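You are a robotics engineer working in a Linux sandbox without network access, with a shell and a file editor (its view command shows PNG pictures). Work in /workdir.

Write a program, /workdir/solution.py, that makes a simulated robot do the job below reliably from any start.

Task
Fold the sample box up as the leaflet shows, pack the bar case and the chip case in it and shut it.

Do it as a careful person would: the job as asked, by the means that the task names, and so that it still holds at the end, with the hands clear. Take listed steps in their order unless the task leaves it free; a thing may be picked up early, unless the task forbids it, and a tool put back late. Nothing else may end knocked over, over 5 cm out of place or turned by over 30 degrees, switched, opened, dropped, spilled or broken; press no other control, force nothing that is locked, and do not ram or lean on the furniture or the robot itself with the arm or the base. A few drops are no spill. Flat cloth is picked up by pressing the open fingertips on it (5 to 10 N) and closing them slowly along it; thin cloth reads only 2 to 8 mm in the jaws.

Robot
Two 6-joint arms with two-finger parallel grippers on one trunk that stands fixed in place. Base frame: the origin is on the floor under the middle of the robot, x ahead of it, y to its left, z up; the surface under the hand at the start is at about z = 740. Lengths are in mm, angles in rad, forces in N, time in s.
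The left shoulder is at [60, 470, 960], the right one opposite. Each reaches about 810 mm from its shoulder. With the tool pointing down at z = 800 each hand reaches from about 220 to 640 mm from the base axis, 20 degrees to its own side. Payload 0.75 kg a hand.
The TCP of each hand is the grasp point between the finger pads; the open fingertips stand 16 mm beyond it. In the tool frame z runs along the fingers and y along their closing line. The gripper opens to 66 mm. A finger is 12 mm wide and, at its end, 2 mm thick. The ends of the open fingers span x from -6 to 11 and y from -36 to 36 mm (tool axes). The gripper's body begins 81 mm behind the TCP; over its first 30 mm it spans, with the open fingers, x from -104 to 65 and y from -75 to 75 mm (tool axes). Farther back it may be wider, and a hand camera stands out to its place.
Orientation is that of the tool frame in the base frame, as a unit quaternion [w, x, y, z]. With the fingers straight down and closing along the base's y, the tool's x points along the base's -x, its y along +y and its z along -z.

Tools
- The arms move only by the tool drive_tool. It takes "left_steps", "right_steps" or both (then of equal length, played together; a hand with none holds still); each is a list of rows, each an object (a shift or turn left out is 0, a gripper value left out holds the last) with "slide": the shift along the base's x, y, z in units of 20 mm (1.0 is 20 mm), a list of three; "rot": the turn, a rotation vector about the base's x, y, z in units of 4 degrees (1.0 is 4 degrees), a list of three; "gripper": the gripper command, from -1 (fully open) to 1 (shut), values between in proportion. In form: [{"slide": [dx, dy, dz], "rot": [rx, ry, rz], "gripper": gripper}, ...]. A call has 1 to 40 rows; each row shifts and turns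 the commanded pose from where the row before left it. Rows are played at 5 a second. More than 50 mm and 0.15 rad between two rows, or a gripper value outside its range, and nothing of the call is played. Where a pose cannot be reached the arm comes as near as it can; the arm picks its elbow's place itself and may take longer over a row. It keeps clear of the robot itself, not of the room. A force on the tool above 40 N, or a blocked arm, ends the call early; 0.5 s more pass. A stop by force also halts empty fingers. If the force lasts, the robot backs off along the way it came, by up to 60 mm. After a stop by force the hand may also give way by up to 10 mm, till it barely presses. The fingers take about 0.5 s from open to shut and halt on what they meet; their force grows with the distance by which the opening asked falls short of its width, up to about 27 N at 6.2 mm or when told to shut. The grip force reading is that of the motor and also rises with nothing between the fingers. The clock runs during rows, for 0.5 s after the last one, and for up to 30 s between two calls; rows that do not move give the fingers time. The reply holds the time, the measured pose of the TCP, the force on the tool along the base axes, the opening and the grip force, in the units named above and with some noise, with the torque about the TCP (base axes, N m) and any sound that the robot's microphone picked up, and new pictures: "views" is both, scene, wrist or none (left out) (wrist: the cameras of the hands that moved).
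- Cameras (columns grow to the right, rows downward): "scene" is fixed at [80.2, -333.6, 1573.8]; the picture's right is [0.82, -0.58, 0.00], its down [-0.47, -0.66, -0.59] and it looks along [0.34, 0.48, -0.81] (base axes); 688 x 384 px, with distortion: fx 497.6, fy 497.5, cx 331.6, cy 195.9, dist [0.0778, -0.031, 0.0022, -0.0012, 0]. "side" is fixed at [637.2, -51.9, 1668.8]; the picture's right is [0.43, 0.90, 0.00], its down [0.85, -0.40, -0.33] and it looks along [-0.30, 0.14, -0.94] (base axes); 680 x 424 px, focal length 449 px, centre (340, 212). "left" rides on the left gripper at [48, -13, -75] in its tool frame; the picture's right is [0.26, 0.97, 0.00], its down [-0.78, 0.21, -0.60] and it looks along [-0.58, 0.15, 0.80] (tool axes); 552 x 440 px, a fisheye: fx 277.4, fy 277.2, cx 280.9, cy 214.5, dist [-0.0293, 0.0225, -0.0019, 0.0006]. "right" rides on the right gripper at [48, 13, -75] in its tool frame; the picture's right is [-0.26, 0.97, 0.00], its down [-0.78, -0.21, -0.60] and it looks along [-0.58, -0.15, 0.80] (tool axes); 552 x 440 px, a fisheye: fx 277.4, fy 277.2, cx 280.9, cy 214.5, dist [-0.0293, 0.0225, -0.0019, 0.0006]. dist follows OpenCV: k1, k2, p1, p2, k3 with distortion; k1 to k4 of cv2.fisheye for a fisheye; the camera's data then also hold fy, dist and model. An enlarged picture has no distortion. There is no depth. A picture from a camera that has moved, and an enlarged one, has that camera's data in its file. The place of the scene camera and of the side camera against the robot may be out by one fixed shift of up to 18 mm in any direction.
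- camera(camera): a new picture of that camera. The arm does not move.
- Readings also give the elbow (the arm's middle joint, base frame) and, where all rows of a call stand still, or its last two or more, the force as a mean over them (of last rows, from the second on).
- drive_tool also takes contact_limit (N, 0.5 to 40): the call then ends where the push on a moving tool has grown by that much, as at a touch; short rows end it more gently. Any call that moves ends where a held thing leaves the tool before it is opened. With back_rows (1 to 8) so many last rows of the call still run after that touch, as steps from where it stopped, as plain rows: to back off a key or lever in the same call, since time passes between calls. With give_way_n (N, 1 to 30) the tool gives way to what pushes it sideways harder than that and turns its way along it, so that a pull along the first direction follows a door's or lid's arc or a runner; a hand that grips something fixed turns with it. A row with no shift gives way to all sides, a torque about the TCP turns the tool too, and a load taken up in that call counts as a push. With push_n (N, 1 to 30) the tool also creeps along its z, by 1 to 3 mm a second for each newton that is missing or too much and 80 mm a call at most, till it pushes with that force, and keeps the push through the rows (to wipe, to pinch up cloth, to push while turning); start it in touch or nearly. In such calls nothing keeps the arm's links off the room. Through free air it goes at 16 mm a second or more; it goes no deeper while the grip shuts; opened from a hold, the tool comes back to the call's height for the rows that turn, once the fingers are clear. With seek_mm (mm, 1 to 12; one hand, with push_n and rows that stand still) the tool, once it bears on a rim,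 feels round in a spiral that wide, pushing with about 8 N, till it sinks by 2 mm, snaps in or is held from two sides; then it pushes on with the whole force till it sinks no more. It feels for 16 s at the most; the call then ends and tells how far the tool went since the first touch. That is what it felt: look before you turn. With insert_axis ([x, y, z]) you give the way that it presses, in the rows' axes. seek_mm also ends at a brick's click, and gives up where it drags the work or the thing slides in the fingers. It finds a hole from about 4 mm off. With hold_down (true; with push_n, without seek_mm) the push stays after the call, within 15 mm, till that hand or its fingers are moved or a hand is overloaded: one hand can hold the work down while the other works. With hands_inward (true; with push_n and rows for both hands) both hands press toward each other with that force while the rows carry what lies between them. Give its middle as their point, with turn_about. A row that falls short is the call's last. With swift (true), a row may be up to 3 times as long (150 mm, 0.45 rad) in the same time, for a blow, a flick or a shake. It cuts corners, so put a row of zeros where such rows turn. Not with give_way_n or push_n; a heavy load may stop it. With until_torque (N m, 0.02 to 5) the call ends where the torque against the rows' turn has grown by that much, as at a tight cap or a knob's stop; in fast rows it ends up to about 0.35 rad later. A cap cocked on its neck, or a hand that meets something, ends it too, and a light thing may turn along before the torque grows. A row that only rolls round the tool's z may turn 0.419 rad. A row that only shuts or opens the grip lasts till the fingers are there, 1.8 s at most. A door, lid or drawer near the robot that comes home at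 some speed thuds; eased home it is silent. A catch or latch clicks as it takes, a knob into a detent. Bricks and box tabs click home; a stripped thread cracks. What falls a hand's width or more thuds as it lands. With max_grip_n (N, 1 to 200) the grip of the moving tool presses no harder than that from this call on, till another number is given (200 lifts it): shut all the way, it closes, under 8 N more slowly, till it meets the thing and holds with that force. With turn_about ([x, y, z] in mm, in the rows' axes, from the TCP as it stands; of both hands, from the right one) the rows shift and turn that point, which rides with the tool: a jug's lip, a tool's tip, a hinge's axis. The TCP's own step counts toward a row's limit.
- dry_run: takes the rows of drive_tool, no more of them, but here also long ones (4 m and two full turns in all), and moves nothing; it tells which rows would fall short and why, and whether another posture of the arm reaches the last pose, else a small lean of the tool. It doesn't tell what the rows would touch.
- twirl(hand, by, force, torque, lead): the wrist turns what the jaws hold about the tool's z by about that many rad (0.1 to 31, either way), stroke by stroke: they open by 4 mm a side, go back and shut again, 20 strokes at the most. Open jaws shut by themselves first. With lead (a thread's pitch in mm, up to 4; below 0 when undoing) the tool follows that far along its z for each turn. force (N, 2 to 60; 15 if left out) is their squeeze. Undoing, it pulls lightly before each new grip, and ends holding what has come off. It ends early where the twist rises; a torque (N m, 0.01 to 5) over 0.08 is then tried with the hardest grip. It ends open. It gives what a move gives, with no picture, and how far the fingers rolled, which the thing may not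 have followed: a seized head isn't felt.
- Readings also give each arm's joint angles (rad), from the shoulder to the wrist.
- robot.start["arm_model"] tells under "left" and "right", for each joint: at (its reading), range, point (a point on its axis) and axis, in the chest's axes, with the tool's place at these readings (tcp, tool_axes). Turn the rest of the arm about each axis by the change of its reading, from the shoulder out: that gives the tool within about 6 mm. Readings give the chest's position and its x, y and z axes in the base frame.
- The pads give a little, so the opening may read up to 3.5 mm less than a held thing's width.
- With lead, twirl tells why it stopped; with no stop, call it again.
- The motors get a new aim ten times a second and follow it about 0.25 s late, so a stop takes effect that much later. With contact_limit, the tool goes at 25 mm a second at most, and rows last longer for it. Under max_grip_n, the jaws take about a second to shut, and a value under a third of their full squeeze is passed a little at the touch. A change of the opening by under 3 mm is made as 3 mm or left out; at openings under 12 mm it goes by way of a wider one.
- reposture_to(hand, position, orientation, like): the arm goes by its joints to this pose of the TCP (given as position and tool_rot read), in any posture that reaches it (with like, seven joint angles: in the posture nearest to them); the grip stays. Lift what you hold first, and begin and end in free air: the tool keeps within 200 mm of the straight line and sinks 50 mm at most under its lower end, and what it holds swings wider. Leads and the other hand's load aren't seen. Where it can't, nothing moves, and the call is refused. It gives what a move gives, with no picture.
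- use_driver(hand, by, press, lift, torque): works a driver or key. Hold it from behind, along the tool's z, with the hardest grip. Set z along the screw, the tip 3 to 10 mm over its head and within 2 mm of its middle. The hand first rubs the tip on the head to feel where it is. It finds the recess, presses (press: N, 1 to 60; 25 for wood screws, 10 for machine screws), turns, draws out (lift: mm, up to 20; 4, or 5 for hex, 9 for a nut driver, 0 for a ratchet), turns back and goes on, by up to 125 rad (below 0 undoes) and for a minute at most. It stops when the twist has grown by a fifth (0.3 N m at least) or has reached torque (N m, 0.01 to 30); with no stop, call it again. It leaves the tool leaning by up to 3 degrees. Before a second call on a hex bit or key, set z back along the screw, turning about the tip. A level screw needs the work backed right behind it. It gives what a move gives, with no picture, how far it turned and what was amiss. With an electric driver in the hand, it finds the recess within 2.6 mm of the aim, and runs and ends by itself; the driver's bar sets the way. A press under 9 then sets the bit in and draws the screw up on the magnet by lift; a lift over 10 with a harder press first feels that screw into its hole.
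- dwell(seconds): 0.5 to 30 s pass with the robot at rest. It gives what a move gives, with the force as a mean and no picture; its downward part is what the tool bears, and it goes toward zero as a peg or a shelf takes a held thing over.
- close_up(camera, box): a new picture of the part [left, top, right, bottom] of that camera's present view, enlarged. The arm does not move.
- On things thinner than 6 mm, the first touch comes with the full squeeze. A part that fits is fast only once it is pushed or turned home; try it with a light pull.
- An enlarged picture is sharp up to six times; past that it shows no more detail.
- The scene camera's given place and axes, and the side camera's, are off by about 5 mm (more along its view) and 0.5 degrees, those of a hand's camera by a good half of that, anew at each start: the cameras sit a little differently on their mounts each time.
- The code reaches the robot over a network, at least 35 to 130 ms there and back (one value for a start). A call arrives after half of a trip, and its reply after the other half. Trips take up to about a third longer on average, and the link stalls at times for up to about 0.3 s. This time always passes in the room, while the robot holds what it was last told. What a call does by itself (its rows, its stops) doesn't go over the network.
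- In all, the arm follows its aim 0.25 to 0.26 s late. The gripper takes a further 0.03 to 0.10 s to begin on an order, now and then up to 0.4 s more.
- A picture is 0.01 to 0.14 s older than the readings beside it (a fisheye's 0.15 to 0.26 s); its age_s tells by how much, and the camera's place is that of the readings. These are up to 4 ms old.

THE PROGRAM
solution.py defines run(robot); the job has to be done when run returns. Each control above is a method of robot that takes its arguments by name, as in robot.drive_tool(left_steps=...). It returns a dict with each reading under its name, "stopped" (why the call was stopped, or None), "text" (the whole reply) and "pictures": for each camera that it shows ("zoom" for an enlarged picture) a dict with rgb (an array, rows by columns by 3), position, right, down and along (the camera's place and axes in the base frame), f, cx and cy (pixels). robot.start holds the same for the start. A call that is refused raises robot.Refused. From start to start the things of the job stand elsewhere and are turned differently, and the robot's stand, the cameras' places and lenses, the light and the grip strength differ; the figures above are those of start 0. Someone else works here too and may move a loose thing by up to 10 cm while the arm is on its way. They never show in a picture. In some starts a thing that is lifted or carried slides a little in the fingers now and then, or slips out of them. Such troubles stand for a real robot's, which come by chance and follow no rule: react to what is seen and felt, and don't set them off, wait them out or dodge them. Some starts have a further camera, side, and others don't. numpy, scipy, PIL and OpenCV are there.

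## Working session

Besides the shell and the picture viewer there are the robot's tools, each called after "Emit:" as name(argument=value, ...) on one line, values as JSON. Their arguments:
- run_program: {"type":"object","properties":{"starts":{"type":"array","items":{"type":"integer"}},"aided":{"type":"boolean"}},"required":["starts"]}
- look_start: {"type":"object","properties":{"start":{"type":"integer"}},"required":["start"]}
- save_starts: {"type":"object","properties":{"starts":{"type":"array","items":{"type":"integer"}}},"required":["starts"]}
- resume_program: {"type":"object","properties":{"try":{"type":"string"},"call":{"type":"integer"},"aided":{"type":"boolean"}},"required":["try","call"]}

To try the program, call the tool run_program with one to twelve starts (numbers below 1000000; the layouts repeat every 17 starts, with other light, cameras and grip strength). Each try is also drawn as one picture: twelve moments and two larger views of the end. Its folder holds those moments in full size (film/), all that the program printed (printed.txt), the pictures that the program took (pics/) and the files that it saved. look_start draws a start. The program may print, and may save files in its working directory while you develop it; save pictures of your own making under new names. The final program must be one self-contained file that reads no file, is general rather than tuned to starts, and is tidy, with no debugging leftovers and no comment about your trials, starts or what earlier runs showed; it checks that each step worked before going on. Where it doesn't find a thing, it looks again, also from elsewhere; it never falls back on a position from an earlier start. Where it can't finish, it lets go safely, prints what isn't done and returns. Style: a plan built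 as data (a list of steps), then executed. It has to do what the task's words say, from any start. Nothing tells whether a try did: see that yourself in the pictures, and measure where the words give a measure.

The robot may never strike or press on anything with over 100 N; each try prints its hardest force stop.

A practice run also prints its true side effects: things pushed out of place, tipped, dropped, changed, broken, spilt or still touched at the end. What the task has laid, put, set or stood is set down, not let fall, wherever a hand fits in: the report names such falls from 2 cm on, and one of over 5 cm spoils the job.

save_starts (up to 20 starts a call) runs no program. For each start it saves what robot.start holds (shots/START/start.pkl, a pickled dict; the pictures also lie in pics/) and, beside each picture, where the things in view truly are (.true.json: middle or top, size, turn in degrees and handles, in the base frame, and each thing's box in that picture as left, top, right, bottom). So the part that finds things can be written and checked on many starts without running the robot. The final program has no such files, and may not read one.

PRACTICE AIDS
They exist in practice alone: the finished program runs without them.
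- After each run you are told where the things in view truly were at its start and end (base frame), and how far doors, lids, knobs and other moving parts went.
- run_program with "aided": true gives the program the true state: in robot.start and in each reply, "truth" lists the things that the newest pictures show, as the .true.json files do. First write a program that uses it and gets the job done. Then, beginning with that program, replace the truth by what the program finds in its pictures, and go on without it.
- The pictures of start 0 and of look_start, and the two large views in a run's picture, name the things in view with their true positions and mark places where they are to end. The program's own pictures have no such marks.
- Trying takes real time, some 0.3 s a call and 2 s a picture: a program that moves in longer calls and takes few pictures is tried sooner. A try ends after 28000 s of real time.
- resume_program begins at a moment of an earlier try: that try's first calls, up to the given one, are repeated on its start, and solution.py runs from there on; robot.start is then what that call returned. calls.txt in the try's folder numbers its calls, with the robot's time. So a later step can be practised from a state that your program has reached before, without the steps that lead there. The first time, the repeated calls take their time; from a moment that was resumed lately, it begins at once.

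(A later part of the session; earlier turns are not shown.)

Emit:
run_program(starts=[412,413,414,415,416,423,443,500,501,502,504,505], aided=false)

```text
start 412: the program ran to its end; ended at 1070 s after 547 calls; force stops 0; side effects: none; picture: runs/095_start412/film.png
truly, at the start (base frame, mm): sample box middle [351.0, 203.0, 741.0], turned 45.0 degrees; bar case middle [333.0, -92.0, 748.0], turned 66.0 degrees; sample box inside top [350.0, 204.0, 743.0], turned 45.0 degrees; chip case middle [450.0, -86.0, 748.0], turned 143.0 degrees; sample box right side middle [423.0, 274.0, 741.0], turned to -0.0 degrees (shut 90.0, open 0.0); sample box right back ear middle [364.0, 332.0, 741.0], turned to 0.0 degrees (shut 90.0, open 0.0); sample box right front ear middle [481.0, 215.0, 741.0], turned to -0.0 degrees (shut 90.0, open 0.0); sample box back wall middle [291.0, 263.0, 741.0], turned to -0.0 degrees (shut 90.0, open 0.0); sample box right lid wing middle [294.0, 384.0, 741.0], turned to 0.0 degrees (shut 90.0, open 0.0); sample box front wall middle [412.0, 142.0, 741.0], turned to -0.0 degrees (shut 90.0, open 0.0); sample box lid middle [234.0, 320.0, 741.0], turned to -0.0 degrees (shut 90.0, open 0.0); sample box wall top middle [435.0, 119.0, 741.0], turned to -0.0 degrees (shut 90.0, open 0.0); sample box left front ear middle [338.0, 73.0, 741.0], turned to -0.0 degrees (shut 90.0, open 0.0); sample box inner wall middle [457.0, 96.0, 741.0], turned to -0.0 degrees (shut 90.0, open 0.0); sample box left side middle [280.0, 132.0, 741.0], turned to -0.0 degrees (shut 90.0, open 0.0); sample box left back ear middle [222.0, 190.0, 741.0], turned to 0.0 degrees (shut 90.0, open 0.0)
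truly, at the end (base frame, mm): sample box middle [362.0, -10.0, 741.0], turned 4.0 degrees; bar case middle [361.0, -7.0, 751.0], turned -176.0 degrees; sample box inside top [362.0, -8.0, 743.0], turned 4.0 degrees; chip case middle [365.0, -7.0, 767.0], turned -176.0 degrees; sample box wall top middle [366.0, -63.0, 799.0], turned to 94.4 degrees (shut 90.0, open 0.0); sample box left front ear middle [324.0, -66.0, 771.0], turned to 89.6 degrees (shut 90.0, open 0.0); sample box front wall middle [366.0, -66.0, 771.0], turned to 89.5 degrees (shut 90.0, open 0.0); sample box inner wall middle [366.0, -59.0, 770.0], turned to 84.9 degrees (shut 90.0, open 0.0); sample box lid flap middle [365.0, -55.0, 771.0], turned to 85.3 degrees (shut 90.0, open 0.0); sample box right front ear middle [408.0, -60.0, 771.0], turned to 89.6 degrees (shut 90.0, open 0.0); sample box back wall middle [358.0, 48.0, 771.0], turned to 88.0 degrees (shut 90.0, open 0.0); sample box left back ear middle [316.0, 41.0, 771.0], turned to 89.9 degrees (shut 90.0, open 0.0); sample box right back ear middle [401.0, 46.0, 771.0], turned to 90.0 degrees (shut 90.0, open 0.0); sample box lid middle [362.0, -3.0, 797.0], turned to 94.5 degrees (shut 90.0, open 0.0); sample box left side middle [291.0, -14.0, 771.0], turned to 89.8 degrees (shut 90.0, open 0.0); sample box left lid wing middle [297.0, -9.0, 777.0], turned to 95.1 degrees (shut 90.0, open 0.0)
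truly, parts that move: sample box right side turns from 90 (shut) to 0 (open) degrees: -0 at the start, -0 to 144.3 on the way, 89.8 at the end; sample box right back ear turns from 90 (shut) to 0 (open) degrees: 0 at the start, -17.2 to 153.2 on the way, 90 at the end; sample box right front ear turns from 90 (shut) to 0 (open) degrees: -0 at the start, -17 to 154.7 on the way, 89.6 at the end; sample box back wall turns from 90 (shut) to 0 (open) degrees: -0 at the start, -1.6 to 90.5 on the way, 88 at the end; sample box right lid wing turns from 90 (shut) to 0 (open) degrees: 0 at the start, 0 to 158.3 on the way, 93.3 at the end; sample box front wall turns from 90 (shut) to 0 (open) degrees: -0 at the start, -6.8 to 90.5 on the way, 89.5 at the end; sample box lid turns from 90 (shut) to 0 (open) degrees: -0 at the start, -3.1 to 94.5 on the way, 94.5 at the end; sample box wall top turns from 90 (shut) to 0 (open) degrees: -0 at the start, -0.8 to 97.3 on the way, 94.4 at the end
fold in the near front ear: the near front ear stands at 65 degrees
The box is folded, packed and shut.

start 413: the program ran to its end; ended at 992 s after 525 calls; force stops 0; side effects: none; picture: runs/095_start413/film.png
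truly, at the start (base frame, mm): sample box middle [378.0, 77.0, 741.0], turned 33.0 degrees; bar case middle [264.0, -126.0, 748.0], turned 172.0 degrees; sample box inside top [377.0, 78.0, 743.0], turned 33.0 degrees; chip case middle [366.0, -234.0, 748.0], turned -71.0 degrees; sample box right back ear middle [417.0, 201.0, 741.0], turned to 0.0 degrees (shut 90.0, open 0.0); sample box back wall middle [331.0, 149.0, 741.0], turned to -0.0 degrees (shut 90.0, open 0.0); sample box right side middle [462.0, 132.0, 741.0], turned to -0.0 degrees (shut 90.0, open 0.0); sample box right lid wing middle [359.0, 266.0, 741.0], turned to 0.0 degrees (shut 90.0, open 0.0); sample box lid middle [287.0, 216.0, 741.0], turned to -0.0 degrees (shut 90.0, open 0.0); sample box right front ear middle [507.0, 62.0, 741.0], turned to -0.0 degrees (shut 90.0, open 0.0); sample box front wall middle [425.0, 5.0, 741.0], turned to -0.0 degrees (shut 90.0, open 0.0); sample box left back ear middle [249.0, 91.0, 741.0], turned to 0.0 degrees (shut 90.0, open 0.0); sample box left side middle [294.0, 22.0, 741.0], turned to -0.0 degrees (shut 90.0, open 0.0); sample box wall top middle [442.0, -22.0, 741.0], turned to -0.0 degrees (shut 90.0, open 0.0); sample box left lid wing middle [213.0, 171.0, 741.0], turned to 0.0 degrees (shut 90.0, open 0.0); sample box lid flap middle [246.0, 280.0, 741.0], turned to -0.0 degrees (shut 90.0, open 0.0)
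truly, at the end (base frame, mm): sample box middle [367.0, -12.0, 741.0], turned 3.0 degrees; bar case middle [368.0, -9.0, 751.0], turned -176.0 degrees; sample box inside top [367.0, -10.0, 743.0], turned 3.0 degrees; chip case middle [366.0, -13.0, 767.0], turned 4.0 degrees; sample box wall top middle [370.0, -65.0, 799.0], turned to 94.7 degrees (shut 90.0, open 0.0); sample box front wall middle [370.0, -68.0, 771.0], turned to 89.6 degrees (shut 90.0, open 0.0); sample box left front ear middle [328.0, -67.0, 771.0], turned to 89.6 degrees (shut 90.0, open 0.0); sample box inner wall middle [370.0, -61.0, 770.0], turned to 84.5 degrees (shut 90.0, open 0.0); sample box lid flap middle [370.0, -57.0, 770.0], turned to 84.8 degrees (shut 90.0, open 0.0); sample box right front ear middle [412.0, -63.0, 771.0], turned to 89.6 degrees (shut 90.0, open 0.0); sample box back wall middle [365.0, 46.0, 771.0], turned to 88.0 degrees (shut 90.0, open 0.0); sample box left back ear middle [323.0, 40.0, 771.0], turned to 89.7 degrees (shut 90.0, open 0.0); sample box right back ear middle [407.0, 44.0, 771.0], turned to 89.7 degrees (shut 90.0, open 0.0); sample box lid middle [367.0, -5.0, 797.0], turned to 95.0 degrees (shut 90.0, open 0.0); sample box left side middle [296.0, -15.0, 771.0], turned to 89.8 degrees (shut 90.0, open 0.0); sample box left lid wing middle [301.0, -9.0, 777.0], turned to 93.5 degrees (shut 90.0, open 0.0)
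truly, parts that move: sample box right back ear turns from 90 (shut) to 0 (open) degrees: 0 at the start, -17.9 to 153.7 on the way, 89.7 at the end; sample box back wall turns from 90 (shut) to 0 (open) degrees: -0 at the start, -0.5 to 90.5 on the way, 88 at the end; sample box right side turns from 90 (shut) to 0 (open) degrees: -0 at the start, -0 to 144.6 on the way, 89.8 at the end; sample box right lid wing turns from 90 (shut) to 0 (open) degrees: 0 at the start, 0 to 158.8 on the way, 93.4 at the end; sample box lid turns from 90 (shut) to 0 (open) degrees: -0 at the start, -0.6 to 95 on the way, 95 at the end; sample box right front ear turns from 90 (shut) to 0 (open) degrees: -0 at the start, -17.7 to 154 on the way, 89.6 at the end; sample box front wall turns from 90 (shut) to 0 (open) degrees: -0 at the start, -4.5 to 90.4 on the way, 89.6 at the end; sample box left back ear turns from 90 (shut) to 0 (open) degrees: 0 at the start, -29.4 to 152.7 on the way, 89.7 at the end
The box is folded, packed and shut.

start 414: the program ran to its end; ended at 1034 s after 532 calls; force stops 0; side effects: none; picture: runs/095_start414/film.png
truly, at the start (base frame, mm): sample box middle [306.0, 83.0, 741.0], turned 29.0 degrees; bar case middle [277.0, -234.0, 748.0], turned 40.0 degrees; sample box inside top [305.0, 85.0, 743.0], turned 29.0 degrees; chip case middle [403.0, -196.0, 748.0], turned 48.0 degrees; sample box inner wall middle [380.0, -47.0, 741.0], turned to -0.0 degrees (shut 90.0, open 0.0); sample box wall top middle [364.0, -19.0, 741.0], turned to -0.0 degrees (shut 90.0, open 0.0); sample box left front ear middle [259.0, -38.0, 741.0], turned to -0.0 degrees (shut 90.0, open 0.0); sample box front wall middle [348.0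, 9.0, 741.0], turned to -0.0 degrees (shut 90.0, open 0.0); sample box left side middle [219.0, 34.0, 741.0], turned to -0.0 degrees (shut 90.0, open 0.0); sample box back wall middle [264.0, 158.0, 741.0], turned to -0.0 degrees (shut 90.0, open 0.0); sample box left back ear middle [178.0, 106.0, 741.0], turned to 0.0 degrees (shut 90.0, open 0.0); sample box right side middle [394.0, 133.0, 741.0], turned to -0.0 degrees (shut 90.0, open 0.0); sample box right front ear middle [434.0, 61.0, 741.0], turned to -0.0 degrees (shut 90.0, open 0.0); sample box right back ear middle [353.0, 205.0, 741.0], turned to 0.0 degrees (shut 90.0, open 0.0); sample box lid middle [224.0, 228.0, 741.0], turned to -0.0 degrees (shut 90.0, open 0.0); sample box left lid wing middle [147.0, 188.0, 741.0], turned to 0.0 degrees (shut 90.0, open 0.0)
truly, at the end (base frame, mm): sample box middle [358.0, -9.0, 741.0], turned 2.0 degrees; bar case middle [357.0, -6.0, 751.0], turned -177.0 degrees; sample box inside top [357.0, -7.0, 743.0], turned 2.0 degrees; chip case middle [359.0, -8.0, 767.0], turned -177.0 degrees; sample box wall top middle [360.0, -62.0, 799.0], turned to 94.5 degrees (shut 90.0, open 0.0); sample box left front ear middle [318.0, -64.0, 771.0], turned to 89.6 degrees (shut 90.0, open 0.0); sample box front wall middle [360.0, -65.0, 771.0], turned to 89.6 degrees (shut 90.0, open 0.0); sample box inner wall middle [360.0, -58.0, 770.0], turned to 84.7 degrees (shut 90.0, open 0.0); sample box lid flap middle [359.0, -54.0, 771.0], turned to 85.3 degrees (shut 90.0, open 0.0); sample box right front ear middle [402.0, -60.0, 771.0], turned to 89.6 degrees (shut 90.0, open 0.0); sample box back wall middle [355.0, 49.0, 771.0], turned to 88.0 degrees (shut 90.0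, open 0.0); sample box left back ear middle [313.0, 43.0, 771.0], turned to 89.9 degrees (shut 90.0, open 0.0); sample box right back ear middle [397.0, 46.0, 770.0], turned to 90.0 degrees (shut 90.0, open 0.0); sample box lid middle [357.0, -2.0, 797.0], turned to 94.5 degrees (shut 90.0, open 0.0); sample box left side middle [286.0, -11.0, 771.0], turned to 89.8 degrees (shut 90.0, open 0.0); sample box left lid wing middle [292.0, -6.0, 777.0], turned to 94.9 degrees (shut 90.0, open 0.0)
truly, parts that move: sample box inner wall turns from 90 (shut) to 0 (open) degrees: -0 at the start, -0 to 106.6 on the way, 84.7 at the end; sample box wall top turns from 90 (shut) to 0 (open) degrees: -0 at the start, -0.7 to 97.8 on the way, 94.5 at the end; sample box left front ear turns from 90 (shut) to 0 (open) degrees: -0 at the start, -24.3 to 153.1 on the way, 89.6 at the end; sample box front wall turns from 90 (shut) to 0 (open) degrees: -0 at the start, -2.1 to 90.5 on the way, 89.6 at the end; sample box left side turns from 90 (shut) to 0 (open) degrees: -0 at the start, -0 to 147.1 on the way, 89.8 at the end; sample box back wall turns from 90 (shut) to 0 (open) degrees: -0 at the start, -0.5 to 90.4 on the way, 88 at the end; sample box left back ear turns from 90 (shut) to 0 (open) degrees: 0 at the start, -24.6 to 153.4 on the way, 89.9 at the end; sample box right side turns from 90 (shut) to 0 (open) degrees: -0 at the start, -0 to 144.4 on the way, 90 at the end
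The box is folded, packed and shut.

start 415: the program ran to its end; ended at 985 s after 520 calls; force stops 0; side effects: none; picture: runs/095_start415/film.png
truly, at the start (base frame, mm): sample box middle [364.0, 42.0, 741.0], turned 19.0 degrees; bar case middle [386.0, -187.0, 748.0], turned -135.0 degrees; sample box inside top [363.0, 43.0, 743.0], turned 19.0 degrees; chip case middle [572.0, -190.0, 748.0], turned -52.0 degrees; sample box back wall middle [336.0, 123.0, 741.0], turned to -0.0 degrees (shut 90.0, open 0.0); sample box left side middle [269.0, 9.0, 741.0], turned to -0.0 degrees (shut 90.0, open 0.0); sample box left back ear middle [242.0, 87.0, 741.0], turned to 0.0 degrees (shut 90.0, open 0.0); sample box right side middle [459.0, 74.0, 741.0], turned to -0.0 degrees (shut 90.0, open 0.0); sample box right back ear middle [432.0, 152.0, 741.0], turned to 0.0 degrees (shut 90.0, open 0.0); sample box front wall middle [392.0, -40.0, 741.0], turned to -0.0 degrees (shut 90.0, open 0.0); sample box inner wall middle [413.0, -100.0, 741.0], turned to -0.0 degrees (shut 90.0, open 0.0); sample box lid middle [310.0, 199.0, 741.0], turned to -0.0 degrees (shut 90.0, open 0.0); sample box left front ear middle [296.0, -69.0, 741.0], turned to -0.0 degrees (shut 90.0, open 0.0); sample box wall top middle [402.0, -70.0, 741.0], turned to -0.0 degrees (shut 90.0, open 0.0); sample box left lid wing middle [227.0, 173.0, 741.0], turned to 0.0 degrees (shut 90.0, open 0.0); sample box right front ear middle [486.0, -4.0, 741.0], turned to -0.0 degrees (shut 90.0, open 0.0)
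truly, at the end (base frame, mm): sample box middle [353.0, -19.0, 741.0], turned 1.0 degrees; bar case middle [352.0, -16.0, 751.0], turned 1.0 degrees; sample box inside top [353.0, -17.0, 743.0], turned 1.0 degrees; chip case middle [356.0, -16.0, 767.0], turned -177.0 degrees; sample box wall top middle [354.0, -72.0, 799.0], turned to 94.3 degrees (shut 90.0, open 0.0); sample box front wall middle [354.0, -75.0, 771.0], turned to 89.5 degrees (shut 90.0, open 0.0); sample box left front ear middle [312.0, -73.0, 771.0], turned to 89.6 degrees (shut 90.0, open 0.0); sample box inner wall middle [354.0, -68.0, 770.0], turned to 85.0 degrees (shut 90.0, open 0.0); sample box lid flap middle [354.0, -64.0, 770.0], turned to 84.7 degrees (shut 90.0, open 0.0); sample box right front ear middle [396.0, -71.0, 771.0], turned to 89.6 degrees (shut 90.0, open 0.0); sample box back wall middle [352.0, 39.0, 771.0], turned to 88.0 degrees (shut 90.0, open 0.0); sample box left back ear middle [310.0, 34.0, 771.0], turned to 89.5 degrees (shut 90.0, open 0.0); sample box right back ear middle [394.0, 35.0, 771.0], turned to 89.5 degrees (shut 90.0, open 0.0); sample box lid middle [353.0, -12.0, 797.0], turned to 95.1 degrees (shut 90.0, open 0.0); sample box left side middle [282.0, -20.0, 771.0], turned to 89.9 degrees (shut 90.0, open 0.0); sample box left lid wing middle [288.0, -14.0, 777.0], turned to 94.2 degrees (shut 90.0, open 0.0)
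truly, parts that move: sample box back wall turns from 90 (shut) to 0 (open) degrees: -0 at the start, -1.1 to 90.5 on the way, 88 at the end; sample box left side turns from 90 (shut) to 0 (open) degrees: -0 at the start, -0 to 148.5 on the way, 89.9 at the end; sample box left back ear turns from 90 (shut) to 0 (open) degrees: 0 at the start, -27.8 to 153.3 on the way, 89.5 at the end; sample box right side turns from 90 (shut) to 0 (open) degrees: -0 at the start, -0 to 144.8 on the way, 89.8 at the end; sample box right back ear turns from 90 (shut) to 0 (open) degrees: 0 at the start, -18.5 to 153.4 on the way, 89.5 at the end; sample box front wall turns from 90 (shut) to 0 (open) degrees: -0 at the start, -6.2 to 90.5 on the way, 89.5 at the end; sample box inner wall turns from 90 (shut) to 0 (open) degrees: -0 at the start, -0 to 105.3 on the way, 85 at the end; sample box lid turns from 90 (shut) to 0 (open) degrees: -0 at the start, -2.1 to 95.1 on the way, 95.1 at the end
The box is folded, packed and shut.

start 416: the program ran to its end; ended at 980 s after 534 calls; force stops 0; side effects: none; picture: runs/095_start416/film.png
truly, at the start (base frame, mm): sample box middle [306.0, 80.0, 741.0], turned -22.0 degrees; bar case middle [371.0, -176.0, 748.0], turned 140.0 degrees; sample box inside top [307.0, 81.0, 743.0], turned -22.0 degrees; chip case middle [514.0, -49.0, 748.0], turned -119.0 degrees; sample box right front ear middle [368.0, -35.0, 741.0], turned to -0.0 degrees (shut 90.0, open 0.0); sample box inner wall middle [250.0, -60.0, 741.0], turned to -0.0 degrees (shut 90.0, open 0.0); sample box wall top middle [262.0, -30.0, 741.0], turned to -0.0 degrees (shut 90.0, open 0.0); sample box back wall middle [338.0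, 159.0, 741.0], turned to -0.0 degrees (shut 90.0, open 0.0); sample box front wall middle [274.0, 0.0, 741.0], turned to -0.0 degrees (shut 90.0, open 0.0); sample box left back ear middle [244.0, 194.0, 741.0], turned to 0.0 degrees (shut 90.0, open 0.0); sample box lid middle [368.0, 234.0, 741.0], turned to -0.0 degrees (shut 90.0, open 0.0); sample box left side middle [213.0, 117.0, 741.0], turned to -0.0 degrees (shut 90.0, open 0.0); sample box right side middle [399.0, 42.0, 741.0], turned to -0.0 degrees (shut 90.0, open 0.0); sample box right back ear middle [430.0, 119.0, 741.0], turned to 0.0 degrees (shut 90.0, open 0.0); sample box left lid wing middle [288.0, 269.0, 741.0], turned to 0.0 degrees (shut 90.0, open 0.0); sample box right lid wing middle [450.0, 204.0, 741.0], turned to 0.0 degrees (shut 90.0, open 0.0)
truly, at the end (base frame, mm): sample box middle [361.0, -12.0, 741.0], turned -1.0 degrees; bar case middle [362.0, -11.0, 751.0], turned 180.0 degrees; sample box inside top [361.0, -11.0, 743.0], turned -1.0 degrees; chip case middle [362.0, -13.0, 767.0], turned 0.0 degrees; sample box wall top middle [361.0, -66.0, 799.0], turned to 94.8 degrees (shut 90.0, open 0.0); sample box front wall middle [361.0, -69.0, 771.0], turned to 89.5 degrees (shut 90.0, open 0.0); sample box left front ear middle [318.0, -65.0, 771.0], turned to 89.6 degrees (shut 90.0, open 0.0); sample box inner wall middle [361.0, -62.0, 770.0], turned to 84.5 degrees (shut 90.0, open 0.0); sample box right front ear middle [403.0, -66.0, 771.0], turned to 89.6 degrees (shut 90.0, open 0.0); sample box lid flap middle [361.0, -57.0, 769.0], turned to 84.4 degrees (shut 90.0, open 0.0); sample box back wall middle [362.0, 45.0, 771.0], turned to 88.0 degrees (shut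 90.0, open 0.0); sample box left back ear middle [320.0, 42.0, 771.0], turned to 89.5 degrees (shut 90.0, open 0.0); sample box right back ear middle [404.0, 41.0, 771.0], turned to 89.5 degrees (shut 90.0, open 0.0); leaflet middle [634.0, 246.0, 873.0], turned -77.0 degrees; sample box lid middle [361.0, -5.0, 796.0], turned to 95.3 degrees (shut 90.0, open 0.0); sample box left side middle [290.0, -11.0, 771.0], turned to 89.8 degrees (shut 90.0, open 0.0)
truly, parts that move: sample box right front ear turns from 90 (shut) to 0 (open) degrees: -0 at the start, -14.5 to 152.7 on the way, 89.6 at the end; sample box inner wall turns from 90 (shut) to 0 (open) degrees: -0 at the start, -0 to 104.9 on the way, 84.5 at the end; sample box wall top turns from 90 (shut) to 0 (open) degrees: -0 at the start, -0.8 to 97.1 on the way, 94.8 at the end; sample box back wall turns from 90 (shut) to 0 (open) degrees: -0 at the start, -0.5 to 90.5 on the way, 88 at the end; sample box front wall turns from 90 (shut) to 0 (open) degrees: -0 at the start, -2.6 to 90.5 on the way, 89.5 at the end; sample box left back ear turns from 90 (shut) to 0 (open) degrees: 0 at the start, -35.6 to 152.8 on the way, 89.5 at the end; sample box lid turns from 90 (shut) to 0 (open) degrees: -0 at the start, -0.1 to 95.3 on the way, 95.3 at the end; sample box left side turns from 90 (shut) to 0 (open) degrees: -0 at the start, -0 to 150.5 on the way, 89.8 at the end
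The box is folded, packed and shut.

start 423: the program ran to its end; ended at 953 s after 500 calls; force stops 0; side effects: none; picture: runs/095_start423/film.png
truly, at the start (base frame, mm): sample box middle [482.0, 217.0, 741.0], turned 162.0 degrees; bar case middle [377.0, -119.0, 748.0], turned 175.0 degrees; sample box inside top [482.0, 215.0, 743.0], turned 162.0 degrees; chip case middle [505.0, -125.0, 748.0], turned -88.0 degrees; sample box lid flap middle [406.0, -13.0, 741.0], turned to -0.0 degrees (shut 90.0, open 0.0); sample box right front ear middle [413.0, 327.0, 741.0], turned to -0.0 degrees (shut 90.0, open 0.0); sample box right side middle [387.0, 249.0, 741.0], turned to -0.0 degrees (shut 90.0, open 0.0); sample box front wall middle [509.0, 298.0, 741.0], turned to -0.0 degrees (shut 90.0, open 0.0); sample box wall top middle [520.0, 329.0, 741.0], turned to -0.0 degrees (shut 90.0, open 0.0); sample box inner wall middle [530.0, 359.0, 741.0], turned to -0.0 degrees (shut 90.0, open 0.0); sample box lid middle [430.0, 59.0, 741.0], turned to -0.0 degrees (shut 90.0, open 0.0); sample box right lid wing middle [346.0, 84.0, 741.0], turned to 0.0 degrees (shut 90.0, open 0.0); sample box right back ear middle [361.0, 170.0, 741.0], turned to 0.0 degrees (shut 90.0, open 0.0); sample box left lid wing middle [511.0, 29.0, 741.0], turned to 0.0 degrees (shut 90.0, open 0.0); sample box back wall middle [455.0, 135.0, 741.0], turned to -0.0 degrees (shut 90.0, open 0.0); sample box left front ear middle [604.0, 263.0, 741.0], turned to -0.0 degrees (shut 90.0, open 0.0)
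truly, at the end (base frame, mm): sample box middle [363.0, 1.0, 741.0], turned 178.0 degrees; bar case middle [359.0, -6.0, 751.0], turned -1.0 degrees; sample box inside top [363.0, -1.0, 743.0], turned 178.0 degrees; chip case middle [363.0, -1.0, 767.0], turned 178.0 degrees; sample box wall top middle [365.0, 54.0, 799.0], turned to 94.8 degrees (shut 90.0, open 0.0); sample box right front ear middle [323.0, 55.0, 771.0], turned to 89.6 degrees (shut 90.0, open 0.0); sample box front wall middle [365.0, 57.0, 771.0], turned to 89.5 degrees (shut 90.0, open 0.0); sample box back wall middle [361.0, -57.0, 771.0], turned to 88.0 degrees (shut 90.0, open 0.0); sample box right back ear middle [319.0, -51.0, 771.0], turned to 89.7 degrees (shut 90.0, open 0.0); sample box inner wall middle [365.0, 50.0, 770.0], turned to 84.5 degrees (shut 90.0, open 0.0); sample box lid flap middle [365.0, 46.0, 771.0], turned to 85.6 degrees (shut 90.0, open 0.0); sample box left back ear middle [403.0, -54.0, 771.0], turned to 89.9 degrees (shut 90.0, open 0.0); sample box left front ear middle [407.0, 53.0, 771.0], turned to 89.6 degrees (shut 90.0, open 0.0); sample box lid middle [363.0, -6.0, 797.0], turned to 94.2 degrees (shut 90.0, open 0.0); sample box right lid wing middle [298.0, -2.0, 777.0], turned to 95.8 degrees (shut 90.0, open 0.0); sample box right side middle [292.0, 3.0, 771.0], turned to 89.9 degrees (shut 90.0, open 0.0)
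truly, parts that move: sample box lid flap turns from 90 (shut) to 0 (open) degrees: -0 at the start, -3.3 to 129.6 on the way, 85.6 at the end; sample box right front ear turns from 90 (shut) to 0 (open) degrees: -0 at the start, -27.8 to 153 on the way, 89.6 at the end; sample box right side turns from 90 (shut) to 0 (open) degrees: -0 at the start, -0 to 148.5 on the way, 89.9 at the end; sample box front wall turns from 90 (shut) to 0 (open) degrees: -0 at the start, -4.2 to 90.5 on the way, 89.5 at the end; sample box wall top turns from 90 (shut) to 0 (open) degrees: -0 at the start, -0.8 to 96.8 on the way, 94.8 at the end; sample box inner wall turns from 90 (shut) to 0 (open) degrees: -0 at the start, -0 to 109.9 on the way, 84.5 at the end; sample box lid turns from 90 (shut) to 0 (open) degrees: -0 at the start, -0.1 to 94.2 on the way, 94.2 at the end; sample box right lid wing turns from 90 (shut) to 0 (open) degrees: 0 at the start, 0 to 161.4 on the way, 95.8 at the end
The box is folded, packed and shut.

start 443: the program ran to its end; ended at 942 s after 499 calls; force stops 0; side effects: none; picture: runs/095_start443/film.png
truly, at the start (base frame, mm): sample box middle [285.0, 24.0, 741.0], turned 10.0 degrees; bar case middle [325.0, -248.0, 748.0], turned -12.0 degrees; sample box inside top [285.0, 26.0, 743.0], turned 10.0 degrees; chip case middle [439.0, -207.0, 748.0], turned -74.0 degrees; sample box back wall middle [271.0, 109.0, 741.0], turned to -0.0 degrees (shut 90.0, open 0.0); sample box right side middle [384.0, 41.0, 741.0], turned to -0.0 degrees (shut 90.0, open 0.0); sample box right back ear middle [371.0, 122.0, 741.0], turned to 0.0 degrees (shut 90.0, open 0.0); sample box left side middle [186.0, 8.0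, 741.0], turned to -0.0 degrees (shut 90.0, open 0.0); sample box inner wall middle [310.0, -124.0, 741.0], turned to -0.0 degrees (shut 90.0, open 0.0); sample box left back ear middle [172.0, 89.0, 741.0], turned to 0.0 degrees (shut 90.0, open 0.0); sample box front wall middle [299.0, -60.0, 741.0], turned to -0.0 degrees (shut 90.0, open 0.0); sample box lid middle [258.0, 188.0, 741.0], turned to -0.0 degrees (shut 90.0, open 0.0); sample box right front ear middle [398.0, -41.0, 741.0], turned to -0.0 degrees (shut 90.0, open 0.0); sample box wall top middle [305.0, -92.0, 741.0], turned to -0.0 degrees (shut 90.0, open 0.0); sample box left front ear middle [200.0, -74.0, 741.0], turned to -0.0 degrees (shut 90.0, open 0.0); sample box right lid wing middle [343.0, 205.0, 741.0], turned to 0.0 degrees (shut 90.0, open 0.0)
truly, at the end (base frame, mm): sample box middle [359.0, -9.0, 741.0], turned 6.0 degrees; bar case middle [357.0, -8.0, 751.0], turned 6.0 degrees; sample box inside top [359.0, -7.0, 743.0], turned 6.0 degrees; chip case middle [359.0, -6.0, 767.0], turned 6.0 degrees; sample box wall top middle [364.0, -62.0, 799.0], turned to 94.5 degrees (shut 90.0, open 0.0); sample box left front ear middle [322.0, -66.0, 771.0], turned to 89.6 degrees (shut 90.0, open 0.0); sample box front wall middle [365.0, -65.0, 771.0], turned to 89.6 degrees (shut 90.0, open 0.0); sample box inner wall middle [364.0, -58.0, 770.0], turned to 84.7 degrees (shut 90.0, open 0.0); sample box lid flap middle [364.0, -54.0, 769.0], turned to 84.5 degrees (shut 90.0, open 0.0); sample box right front ear middle [406.0, -57.0, 771.0], turned to 89.6 degrees (shut 90.0, open 0.0); sample box back wall middle [353.0, 49.0, 771.0], turned to 88.0 degrees (shut 90.0, open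 0.0); sample box right back ear middle [396.0, 49.0, 771.0], turned to 89.5 degrees (shut 90.0, open 0.0); sample box left back ear middle [312.0, 40.0, 771.0], turned to 89.5 degrees (shut 90.0, open 0.0); sample box lid middle [358.0, -2.0, 796.0], turned to 95.3 degrees (shut 90.0, open 0.0); sample box left side middle [288.0, -16.0, 771.0], turned to 89.8 degrees (shut 90.0, open 0.0); sample box left lid wing middle [293.0, -10.0, 776.0], turned to 93.6 degrees (shut 90.0, open 0.0)
truly, parts that move: sample box back wall turns from 90 (shut) to 0 (open) degrees: -0 at the start, -0.6 to 90.4 on the way, 88 at the end; sample box right side turns from 90 (shut) to 0 (open) degrees: -0 at the start, -0 to 143.9 on the way, 89.8 at the end; sample box right back ear turns from 90 (shut) to 0 (open) degrees: 0 at the start, -16 to 153.5 on the way, 89.5 at the end; sample box left side turns from 90 (shut) to 0 (open) degrees: -0 at the start, -0 to 148.3 on the way, 89.8 at the end; sample box inner wall turns from 90 (shut) to 0 (open) degrees: -0 at the start, -0 to 105.5 on the way, 84.7 at the end; sample box left back ear turns from 90 (shut) to 0 (open) degrees: 0 at the start, -27.8 to 153.5 on the way, 89.5 at the end; sample box front wall turns from 90 (shut) to 0 (open) degrees: -0 at the start, -3.9 to 90.5 on the way, 89.6 at the end; sample box lid turns from 90 (shut) to 0 (open) degrees: -0 at the start, -0.1 to 95.3 on the way, 95.3 at the end
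The box is folded, packed and shut.

start 500: the program ran to its end; ended at 977 s after 509 calls; force stops 0; side effects: none; picture: runs/095_start500/film.png
truly, at the start (base frame, mm): sample box middle [364.0, 42.0, 741.0], turned 19.0 degrees; bar case middle [386.0, -187.0, 748.0], turned -135.0 degrees; sample box inside top [363.0, 43.0, 743.0], turned 19.0 degrees; chip case middle [572.0, -190.0, 748.0], turned -52.0 degrees; sample box inner wall middle [413.0, -100.0, 741.0], turned to -0.0 degrees (shut 90.0, open 0.0); sample box wall top middle [402.0, -70.0, 741.0], turned to -0.0 degrees (shut 90.0, open 0.0); sample box left front ear middle [296.0, -69.0, 741.0], turned to -0.0 degrees (shut 90.0, open 0.0); sample box left back ear middle [242.0, 87.0, 741.0], turned to 0.0 degrees (shut 90.0, open 0.0); sample box front wall middle [392.0, -40.0, 741.0], turned to -0.0 degrees (shut 90.0, open 0.0); sample box back wall middle [336.0, 123.0, 741.0], turned to -0.0 degrees (shut 90.0, open 0.0); sample box left side middle [269.0, 9.0, 741.0], turned to -0.0 degrees (shut 90.0, open 0.0); sample box left lid wing middle [227.0, 173.0, 741.0], turned to 0.0 degrees (shut 90.0, open 0.0); sample box lid middle [310.0, 199.0, 741.0], turned to -0.0 degrees (shut 90.0, open 0.0); sample box right back ear middle [432.0, 152.0, 741.0], turned to 0.0 degrees (shut 90.0, open 0.0); sample box right front ear middle [486.0, -4.0, 741.0], turned to -0.0 degrees (shut 90.0, open 0.0); sample box right lid wing middle [392.0, 230.0, 741.0], turned to 0.0 degrees (shut 90.0, open 0.0)
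truly, at the end (base frame, mm): sample box middle [357.0, -12.0, 741.0], turned 1.0 degrees; bar case middle [358.0, -7.0, 751.0], turned 2.0 degrees; sample box inside top [357.0, -10.0, 743.0], turned 1.0 degrees; chip case middle [360.0, -9.0, 767.0], turned -178.0 degrees; sample box wall top middle [358.0, -65.0, 799.0], turned to 94.4 degrees (shut 90.0, open 0.0); sample box left front ear middle [316.0, -66.0, 771.0], turned to 89.6 degrees (shut 90.0, open 0.0); sample box front wall middle [358.0, -68.0, 771.0], turned to 89.5 degrees (shut 90.0, open 0.0); sample box inner wall middle [358.0, -61.0, 770.0], turned to 84.9 degrees (shut 90.0, open 0.0); sample box lid flap middle [358.0, -57.0, 770.0], turned to 85.0 degrees (shut 90.0, open 0.0); sample box back wall middle [356.0, 46.0, 771.0], turned to 88.0 degrees (shut 90.0, open 0.0); sample box right front ear middle [400.0, -64.0, 771.0], turned to 89.6 degrees (shut 90.0, open 0.0); sample box left back ear middle [314.0, 41.0, 771.0], turned to 89.9 degrees (shut 90.0, open 0.0); sample box right back ear middle [398.0, 42.0, 771.0], turned to 89.9 degrees (shut 90.0, open 0.0); sample box lid middle [357.0, -5.0, 797.0], turned to 94.8 degrees (shut 90.0, open 0.0); sample box left side middle [286.0, -13.0, 771.0], turned to 89.8 degrees (shut 90.0, open 0.0); sample box left lid wing middle [292.0, -8.0, 777.0], turned to 94.7 degrees (shut 90.0, open 0.0)
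truly, parts that move: sample box inner wall turns from 90 (shut) to 0 (open) degrees: -0 at the start, -0 to 102.8 on the way, 84.9 at the end; sample box wall top turns from 90 (shut) to 0 (open) degrees: -0 at the start, -1 to 97.4 on the way, 94.4 at the end; sample box left front ear turns from 90 (shut) to 0 (open) degrees: -0 at the start, -27.8 to 153.2 on the way, 89.6 at the end; sample box left back ear turns from 90 (shut) to 0 (open) degrees: 0 at the start, -27.8 to 153.2 on the way, 89.9 at the end; sample box front wall turns from 90 (shut) to 0 (open) degrees: -0 at the start, -6.3 to 90.5 on the way, 89.5 at the end; sample box back wall turns from 90 (shut) to 0 (open) degrees: -0 at the start, -0.5 to 90.5 on the way, 88 at the end; sample box left side turns from 90 (shut) to 0 (open) degrees: -0 at the start, -0 to 148.6 on the way, 89.8 at the end; sample box left lid wing turns from 90 (shut) to 0 (open) degrees: 0 at the start, 0 to 160.2 on the way, 94.7 at the end
The box is folded, packed and shut.

start 501: the program ran to its end; ended at 965 s after 522 calls; force stops 0; side effects: none; picture: runs/095_start501/film.png
truly, at the start (base frame, mm): sample box middle [306.0, 80.0, 741.0], turned -22.0 degrees; bar case middle [371.0, -176.0, 748.0], turned 140.0 degrees; sample box inside top [307.0, 81.0, 743.0], turned -22.0 degrees; chip case middle [514.0, -49.0, 748.0], turned -119.0 degrees; sample box back wall middle [338.0, 159.0, 741.0], turned to -0.0 degrees (shut 90.0, open 0.0); sample box right front ear middle [368.0, -34.0, 741.0], turned to -0.0 degrees (shut 90.0, open 0.0); sample box inner wall middle [250.0, -60.0, 741.0], turned to -0.0 degrees (shut 90.0, open 0.0); sample box right back ear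 middle [430.0, 119.0, 741.0], turned to 0.0 degrees (shut 90.0, open 0.0); sample box right side middle [399.0, 42.0, 741.0], turned to -0.0 degrees (shut 90.0, open 0.0); sample box wall top middle [262.0, -30.0, 741.0], turned to -0.0 degrees (shut 90.0, open 0.0); sample box left back ear middle [244.0, 194.0, 741.0], turned to 0.0 degrees (shut 90.0, open 0.0); sample box front wall middle [274.0, 0.0, 741.0], turned to -0.0 degrees (shut 90.0, open 0.0); sample box left side middle [213.0, 117.0, 741.0], turned to -0.0 degrees (shut 90.0, open 0.0); sample box lid middle [368.0, 234.0, 741.0], turned to -0.0 degrees (shut 90.0, open 0.0); sample box right lid wing middle [450.0, 204.0, 741.0], turned to 0.0 degrees (shut 90.0, open 0.0); sample box left lid wing middle [288.0, 269.0, 741.0], turned to 0.0 degrees (shut 90.0, open 0.0)
truly, at the end (base frame, mm): sample box middle [361.0, -5.0, 741.0], turned 2.0 degrees; bar case middle [358.0, -5.0, 751.0], turned -179.0 degrees; sample box inside top [361.0, -3.0, 743.0], turned 2.0 degrees; chip case middle [359.0, -9.0, 767.0], turned 2.0 degrees; sample box wall top middle [362.0, -58.0, 799.0], turned to 94.9 degrees (shut 90.0, open 0.0); sample box left front ear middle [320.0, -59.0, 771.0], turned to 89.6 degrees (shut 90.0, open 0.0); sample box front wall middle [362.0, -62.0, 771.0], turned to 89.5 degrees (shut 90.0, open 0.0); sample box inner wall middle [362.0, -55.0, 770.0], turned to 84.4 degrees (shut 90.0, open 0.0); sample box back wall middle [359.0, 53.0, 771.0], turned to 88.0 degrees (shut 90.0, open 0.0); sample box left back ear middle [317.0, 47.0, 771.0], turned to 89.5 degrees (shut 90.0, open 0.0); sample box lid flap middle [362.0, -50.0, 769.0], turned to 84.6 degrees (shut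 90.0, open 0.0); sample box right front ear middle [404.0, -57.0, 771.0], turned to 89.6 degrees (shut 90.0, open 0.0); sample box right back ear middle [401.0, 50.0, 771.0], turned to 89.5 degrees (shut 90.0, open 0.0); leaflet middle [634.0, 246.0, 873.0], turned -77.0 degrees; sample box lid middle [360.0, 2.0, 797.0], turned to 95.2 degrees (shut 90.0, open 0.0); sample box left side middle [289.0, -7.0, 771.0], turned to 89.9 degrees (shut 90.0, open 0.0)
truly, parts that move: sample box back wall turns from 90 (shut) to 0 (open) degrees: -0 at the start, -1.6 to 90.5 on the way, 88 at the end; sample box right front ear turns from 90 (shut) to 0 (open) degrees: -0 at the start, -18.4 to 153.2 on the way, 89.6 at the end; sample box inner wall turns from 90 (shut) to 0 (open) degrees: -0 at the start, -0 to 102.3 on the way, 84.4 at the end; sample box right back ear turns from 90 (shut) to 0 (open) degrees: 0 at the start, -18.6 to 153.7 on the way, 89.5 at the end; sample box right side turns from 90 (shut) to 0 (open) degrees: -0 at the start, -0 to 144.9 on the way, 89.8 at the end; sample box wall top turns from 90 (shut) to 0 (open) degrees: -0 at the start, -0.7 to 97.3 on the way, 94.9 at the end; sample box left back ear turns from 90 (shut) to 0 (open) degrees: 0 at the start, -26.5 to 152.9 on the way, 89.5 at the end; sample box front wall turns from 90 (shut) to 0 (open) degrees: -0 at the start, -6.6 to 90.5 on the way, 89.5 at the end
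set the chip case aside: the chip case is not as it was
The box is folded, packed and shut.

start 502: the program ran to its end; ended at 1050 s after 552 calls; force stops 0; side effects: none; picture: runs/095_start502/film.png
truly, at the start (base frame, mm): sample box middle [267.0, 46.0, 741.0], turned 36.0 degrees; bar case middle [317.0, -196.0, 748.0], turned -127.0 degrees; sample box inside top [266.0, 47.0, 743.0], turned 36.0 degrees; chip case middle [479.0, -71.0, 748.0], turned -40.0 degrees; sample box right side middle [349.0, 104.0, 741.0], turned to -0.0 degrees (shut 90.0, open 0.0); sample box right front ear middle [397.0, 37.0, 741.0], turned to -0.0 degrees (shut 90.0, open 0.0); sample box right back ear middle [301.0, 171.0, 741.0], turned to 0.0 degrees (shut 90.0, open 0.0); sample box front wall middle [318.0, -24.0, 741.0], turned to -0.0 degrees (shut 90.0, open 0.0); sample box inner wall middle [355.0, -76.0, 741.0], turned to -0.0 degrees (shut 90.0, open 0.0); sample box back wall middle [217.0, 115.0, 741.0], turned to -0.0 degrees (shut 90.0, open 0.0); sample box wall top middle [336.0, -50.0, 741.0], turned to -0.0 degrees (shut 90.0, open 0.0); sample box left front ear middle [234.0, -80.0, 741.0], turned to -0.0 degrees (shut 90.0, open 0.0); sample box right lid wing middle [240.0, 234.0, 741.0], turned to 0.0 degrees (shut 90.0, open 0.0); sample box left side middle [186.0, -13.0, 741.0], turned to -0.0 degrees (shut 90.0, open 0.0); sample box lid middle [171.0, 181.0, 741.0], turned to -0.0 degrees (shut 90.0, open 0.0); sample box left back ear middle [138.0, 54.0, 741.0], turned to 0.0 degrees (shut 90.0, open 0.0)
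truly, at the end (base frame, mm): sample box middle [359.0, -3.0, 741.0], turned 0.0 degrees; bar case middle [357.0, -6.0, 751.0], turned 0.0 degrees; sample box inside top [359.0, -1.0, 743.0], turned 0.0 degrees; chip case middle [360.0, -8.0, 767.0], turned -179.0 degrees; sample box wall top middle [360.0, -57.0, 799.0], turned to 94.3 degrees (shut 90.0, open 0.0); leaflet middle [597.0, 258.0, 873.0], turned -78.0 degrees; sample box front wall middle [360.0, -60.0, 771.0], turned to 89.5 degrees (shut 90.0, open 0.0); sample box left front ear middle [317.0, -57.0, 771.0], turned to 89.6 degrees (shut 90.0, open 0.0); sample box inner wall middle [360.0, -53.0, 770.0], turned to 84.9 degrees (shut 90.0, open 0.0); sample box back wall middle [359.0, 54.0, 771.0], turned to 88.0 degrees (shut 90.0, open 0.0); sample box right front ear middle [402.0, -56.0, 771.0], turned to 89.6 degrees (shut 90.0, open 0.0); sample box lid flap middle [359.0, -48.0, 770.0], turned to 84.9 degrees (shut 90.0, open 0.0); sample box left back ear middle [317.0, 50.0, 771.0], turned to 89.5 degrees (shut 90.0, open 0.0); sample box right back ear middle [401.0, 50.0, 771.0], turned to 89.5 degrees (shut 90.0, open 0.0); sample box lid middle [359.0, 4.0, 797.0], turned to 94.9 degrees (shut 90.0, open 0.0); sample box left side middle [288.0, -3.0, 771.0], turned to 89.8 degrees (shut 90.0, open 0.0)
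truly, parts that move: sample box right side turns from 90 (shut) to 0 (open) degrees: -0 at the start, -0 to 144.3 on the way, 89.8 at the end; sample box right front ear turns from 90 (shut) to 0 (open) degrees: -0 at the start, -17.1 to 153.7 on the way, 89.6 at the end; sample box right back ear turns from 90 (shut) to 0 (open) degrees: 0 at the start, -17.4 to 152.9 on the way, 89.5 at the end; sample box front wall turns from 90 (shut) to 0 (open) degrees: -0 at the start, -5.3 to 90.5 on the way, 89.5 at the end; sample box inner wall turns from 90 (shut) to 0 (open) degrees: -0 at the start, -0 to 110.2 on the way, 84.9 at the end; sample box back wall turns from 90 (shut) to 0 (open) degrees: -0 at the start, -0.6 to 90.5 on the way, 88 at the end; sample box wall top turns from 90 (shut) to 0 (open) degrees: -0 at the start, -0.7 to 97.6 on the way, 94.3 at the end; sample box left front ear turns from 90 (shut) to 0 (open) degrees: -0 at the start, -25.1 to 153.3 on the way, 89.6 at the end
The box is folded, packed and shut.

start 504: the program ran to its end; ended at 1011 s after 523 calls; force stops 0; side effects: none; picture: runs/095_start504/film.png
truly, at the start (base frame, mm): sample box middle [429.0, 132.0, 741.0], turned 14.0 degrees; bar case middle [560.0, -152.0, 748.0], turned 158.0 degrees; sample box inside top [429.0, 134.0, 743.0], turned 14.0 degrees; chip case middle [363.0, -133.0, 748.0], turned 108.0 degrees; sample box back wall middle [408.0, 216.0, 741.0], turned to -0.0 degrees (shut 90.0, open 0.0); sample box left back ear middle [311.0, 188.0, 741.0], turned to 0.0 degrees (shut 90.0, open 0.0); sample box left side middle [331.0, 108.0, 741.0], turned to -0.0 degrees (shut 90.0, open 0.0); sample box lid middle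 [389.0, 294.0, 741.0], turned to -0.0 degrees (shut 90.0, open 0.0); sample box left lid wing middle [304.0, 275.0, 741.0], turned to 0.0 degrees (shut 90.0, open 0.0); sample box right back ear middle [506.0, 237.0, 741.0], turned to 0.0 degrees (shut 90.0, open 0.0); sample box right side middle [527.0, 157.0, 741.0], turned to -0.0 degrees (shut 90.0, open 0.0); sample box front wall middle [450.0, 49.0, 741.0], turned to -0.0 degrees (shut 90.0, open 0.0); sample box left front ear middle [352.0, 28.0, 741.0], turned to -0.0 degrees (shut 90.0, open 0.0); sample box right lid wing middle [472.0, 317.0, 741.0], turned to 0.0 degrees (shut 90.0, open 0.0); sample box lid flap middle [370.0, 367.0, 741.0], turned to -0.0 degrees (shut 90.0, open 0.0); sample box wall top middle [458.0, 18.0, 741.0], turned to -0.0 degrees (shut 90.0, open 0.0)
truly, at the end (base frame, mm): sample box middle [362.0, -1.0, 741.0], turned 1.0 degrees; bar case middle [360.0, 0.0, 751.0], turned 0.0 degrees; sample box inside top [362.0, 1.0, 743.0], turned 1.0 degrees; chip case middle [366.0, -7.0, 767.0], turned -180.0 degrees; sample box wall top middle [363.0, -54.0, 799.0], turned to 94.9 degrees (shut 90.0, open 0.0); sample box front wall middle [363.0, -58.0, 771.0], turned to 89.5 degrees (shut 90.0, open 0.0); sample box left front ear middle [321.0, -55.0, 771.0], turned to 89.6 degrees (shut 90.0, open 0.0); sample box back wall middle [361.0, 57.0, 771.0], turned to 88.0 degrees (shut 90.0, open 0.0); sample box inner wall middle [363.0, -51.0, 770.0], turned to 84.4 degrees (shut 90.0, open 0.0); sample box left back ear middle [319.0, 52.0, 771.0], turned to 89.5 degrees (shut 90.0, open 0.0); sample box lid flap middle [363.0, -46.0, 770.0], turned to 85.2 degrees (shut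 90.0, open 0.0); sample box right front ear middle [405.0, -53.0, 771.0], turned to 89.6 degrees (shut 90.0, open 0.0); sample box right back ear middle [403.0, 53.0, 771.0], turned to 89.6 degrees (shut 90.0, open 0.0); sample box lid middle [362.0, 6.0, 797.0], turned to 94.6 degrees (shut 90.0, open 0.0); sample box left lid wing middle [296.0, 3.0, 777.0], turned to 94.3 degrees (shut 90.0, open 0.0); sample box left side middle [290.0, -2.0, 771.0], turned to 89.9 degrees (shut 90.0, open 0.0)
truly, parts that move: sample box back wall turns from 90 (shut) to 0 (open) degrees: -0 at the start, -0.8 to 90.4 on the way, 88 at the end; sample box left back ear turns from 90 (shut) to 0 (open) degrees: 0 at the start, -24.2 to 152.8 on the way, 89.5 at the end; sample box left side turns from 90 (shut) to 0 (open) degrees: -0 at the start, -0 to 146.9 on the way, 89.9 at the end; sample box lid turns from 90 (shut) to 0 (open) degrees: -0 at the start, -0.1 to 95.4 on the way, 94.6 at the end; sample box left lid wing turns from 90 (shut) to 0 (open) degrees: 0 at the start, -0.1 to 160.7 on the way, 94.3 at the end; sample box right back ear turns from 90 (shut) to 0 (open) degrees: 0 at the start, -17.2 to 153.6 on the way, 89.6 at the end; sample box right side turns from 90 (shut) to 0 (open) degrees: -0 at the start, -0.1 to 144.3 on the way, 89.9 at the end; sample box front wall turns from 90 (shut) to 0 (open) degrees: -0 at the start, -7.3 to 90.5 on the way, 89.5 at the end
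The box is folded, packed and shut.

start 505: the program ran to its end; ended at 875 s after 445 calls; force stops 0; side effects: none; picture: runs/095_start505/film.png
truly, at the start (base frame, mm): sample box middle [479.0, 96.0, 741.0], turned 6.0 degrees; bar case middle [380.0, -255.0, 748.0], turned -8.0 degrees; sample box inside top [479.0, 97.0, 743.0], turned 6.0 degrees; chip case middle [323.0, -84.0, 748.0], turned 1.0 degrees; sample box left side middle [379.0, 85.0, 741.0], turned to -0.0 degrees (shut 90.0, open 0.0); sample box left back ear middle [370.0, 167.0, 741.0], turned to 0.0 degrees (shut 90.0, open 0.0); sample box left front ear middle [388.0, 3.0, 741.0], turned to -0.0 degrees (shut 90.0, open 0.0); sample box back wall middle [470.0, 181.0, 741.0], turned to -0.0 degrees (shut 90.0, open 0.0); sample box left lid wing middle [374.0, 254.0, 741.0], turned to 0.0 degrees (shut 90.0, open 0.0); sample box front wall middle [488.0, 10.0, 741.0], turned to -0.0 degrees (shut 90.0, open 0.0); sample box wall top middle [492.0, -22.0, 741.0], turned to -0.0 degrees (shut 90.0, open 0.0); sample box lid middle [461.0, 261.0, 741.0], turned to -0.0 degrees (shut 90.0, open 0.0); sample box inner wall middle [495.0, -54.0, 741.0], turned to -0.0 degrees (shut 90.0, open 0.0); sample box right side middle [579.0, 107.0, 741.0], turned to -0.0 degrees (shut 90.0, open 0.0); sample box right back ear middle [570.0, 189.0, 741.0], turned to 0.0 degrees (shut 90.0, open 0.0); sample box lid flap middle [452.0, 336.0, 741.0], turned to -0.0 degrees (shut 90.0, open 0.0)
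truly, at the end (base frame, mm): sample box middle [357.0, -15.0, 741.0], turned 2.0 degrees; bar case middle [355.0, -13.0, 751.0], turned -177.0 degrees; sample box inside top [357.0, -14.0, 743.0], turned 2.0 degrees; chip case middle [352.0, -14.0, 767.0], turned -177.0 degrees; sample box wall top middle [359.0, -69.0, 799.0], turned to 94.8 degrees (shut 90.0, open 0.0); sample box left front ear middle [317.0, -70.0, 771.0], turned to 89.6 degrees (shut 90.0, open 0.0); sample box front wall middle [360.0, -72.0, 771.0], turned to 89.5 degrees (shut 90.0, open 0.0); sample box inner wall middle [359.0, -65.0, 770.0], turned to 84.5 degrees (shut 90.0, open 0.0); sample box lid flap middle [359.0, -60.0, 770.0], turned to 84.8 degrees (shut 90.0, open 0.0); sample box right front ear middle [402.0, -67.0, 771.0], turned to 89.6 degrees (shut 90.0, open 0.0); sample box back wall middle [355.0, 42.0, 771.0], turned to 88.0 degrees (shut 90.0, open 0.0); sample box left back ear middle [313.0, 36.0, 771.0], turned to 89.5 degrees (shut 90.0, open 0.0); sample box right back ear middle [397.0, 40.0, 771.0], turned to 89.8 degrees (shut 90.0, open 0.0); sample box lid middle [357.0, -8.0, 797.0], turned to 95.0 degrees (shut 90.0, open 0.0); sample box left side middle [286.0, -18.0, 771.0], turned to 89.8 degrees (shut 90.0, open 0.0); sample box left lid wing middle [292.0, -13.0, 777.0], turned to 95.4 degrees (shut 90.0, open 0.0)
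truly, parts that move: sample box left side turns from 90 (shut) to 0 (open) degrees: -0 at the start, -0 to 148.9 on the way, 89.8 at the end; sample box left back ear turns from 90 (shut) to 0 (open) degrees: 0 at the start, -28.8 to 153.2 on the way, 89.5 at the end; sample box left front ear turns from 90 (shut) to 0 (open) degrees: -0 at the start, -28.4 to 152.6 on the way, 89.6 at the end; sample box back wall turns from 90 (shut) to 0 (open) degrees: -0 at the start, -0.6 to 90.5 on the way, 88 at the end; sample box left lid wing turns from 90 (shut) to 0 (open) degrees: 0 at the start, 0 to 160.6 on the way, 95.4 at the end; sample box front wall turns from 90 (shut) to 0 (open) degrees: -0 at the start, -4.9 to 90.5 on the way, 89.5 at the end; sample box wall top turns from 90 (shut) to 0 (open) degrees: -0 at the start, -0.8 to 97.4 on the way, 94.8 at the end; sample box lid turns from 90 (shut) to 0 (open) degrees: -0 at the start, -0.1 to 95 on the way, 95 at the end
The box is folded, packed and shut.
```

```bash
cd /workdir && cmp solution.py runs/095_start412/solution.py && echo "solution.py is the tested file" && cp solution.py solution_095.py && rm -rf src_095 && cp -r src src_095
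grep -nE "open\(|pickle|truth|glob|sleep|TODO|DEV|probe" solution.py; grep -nE "^(import|from) " solution.py
python3 - <<'E'
from PIL import Image
import glob
ds=sorted(glob.glob('/workdir/runs/095_start*'))
W=Image.new('RGB',(4*420,3*263))
for i,d in enumerate(ds):
    W.paste(Image.open(sorted(glob.glob(d+'/film/*.png'))[-1]).convert('RGB').resize((420,263),Image.LANCZOS),((i%4)*420,(i//4)*263))
W.save('/tmp/ends.png')
E
```

```text
solution.py is the tested file
7:import re
8:from collections import namedtuple
10:import cv2
11:import numpy as np
12:from scipy.linalg import block_diag
13:from scipy.spatial.transform import Rotation
```

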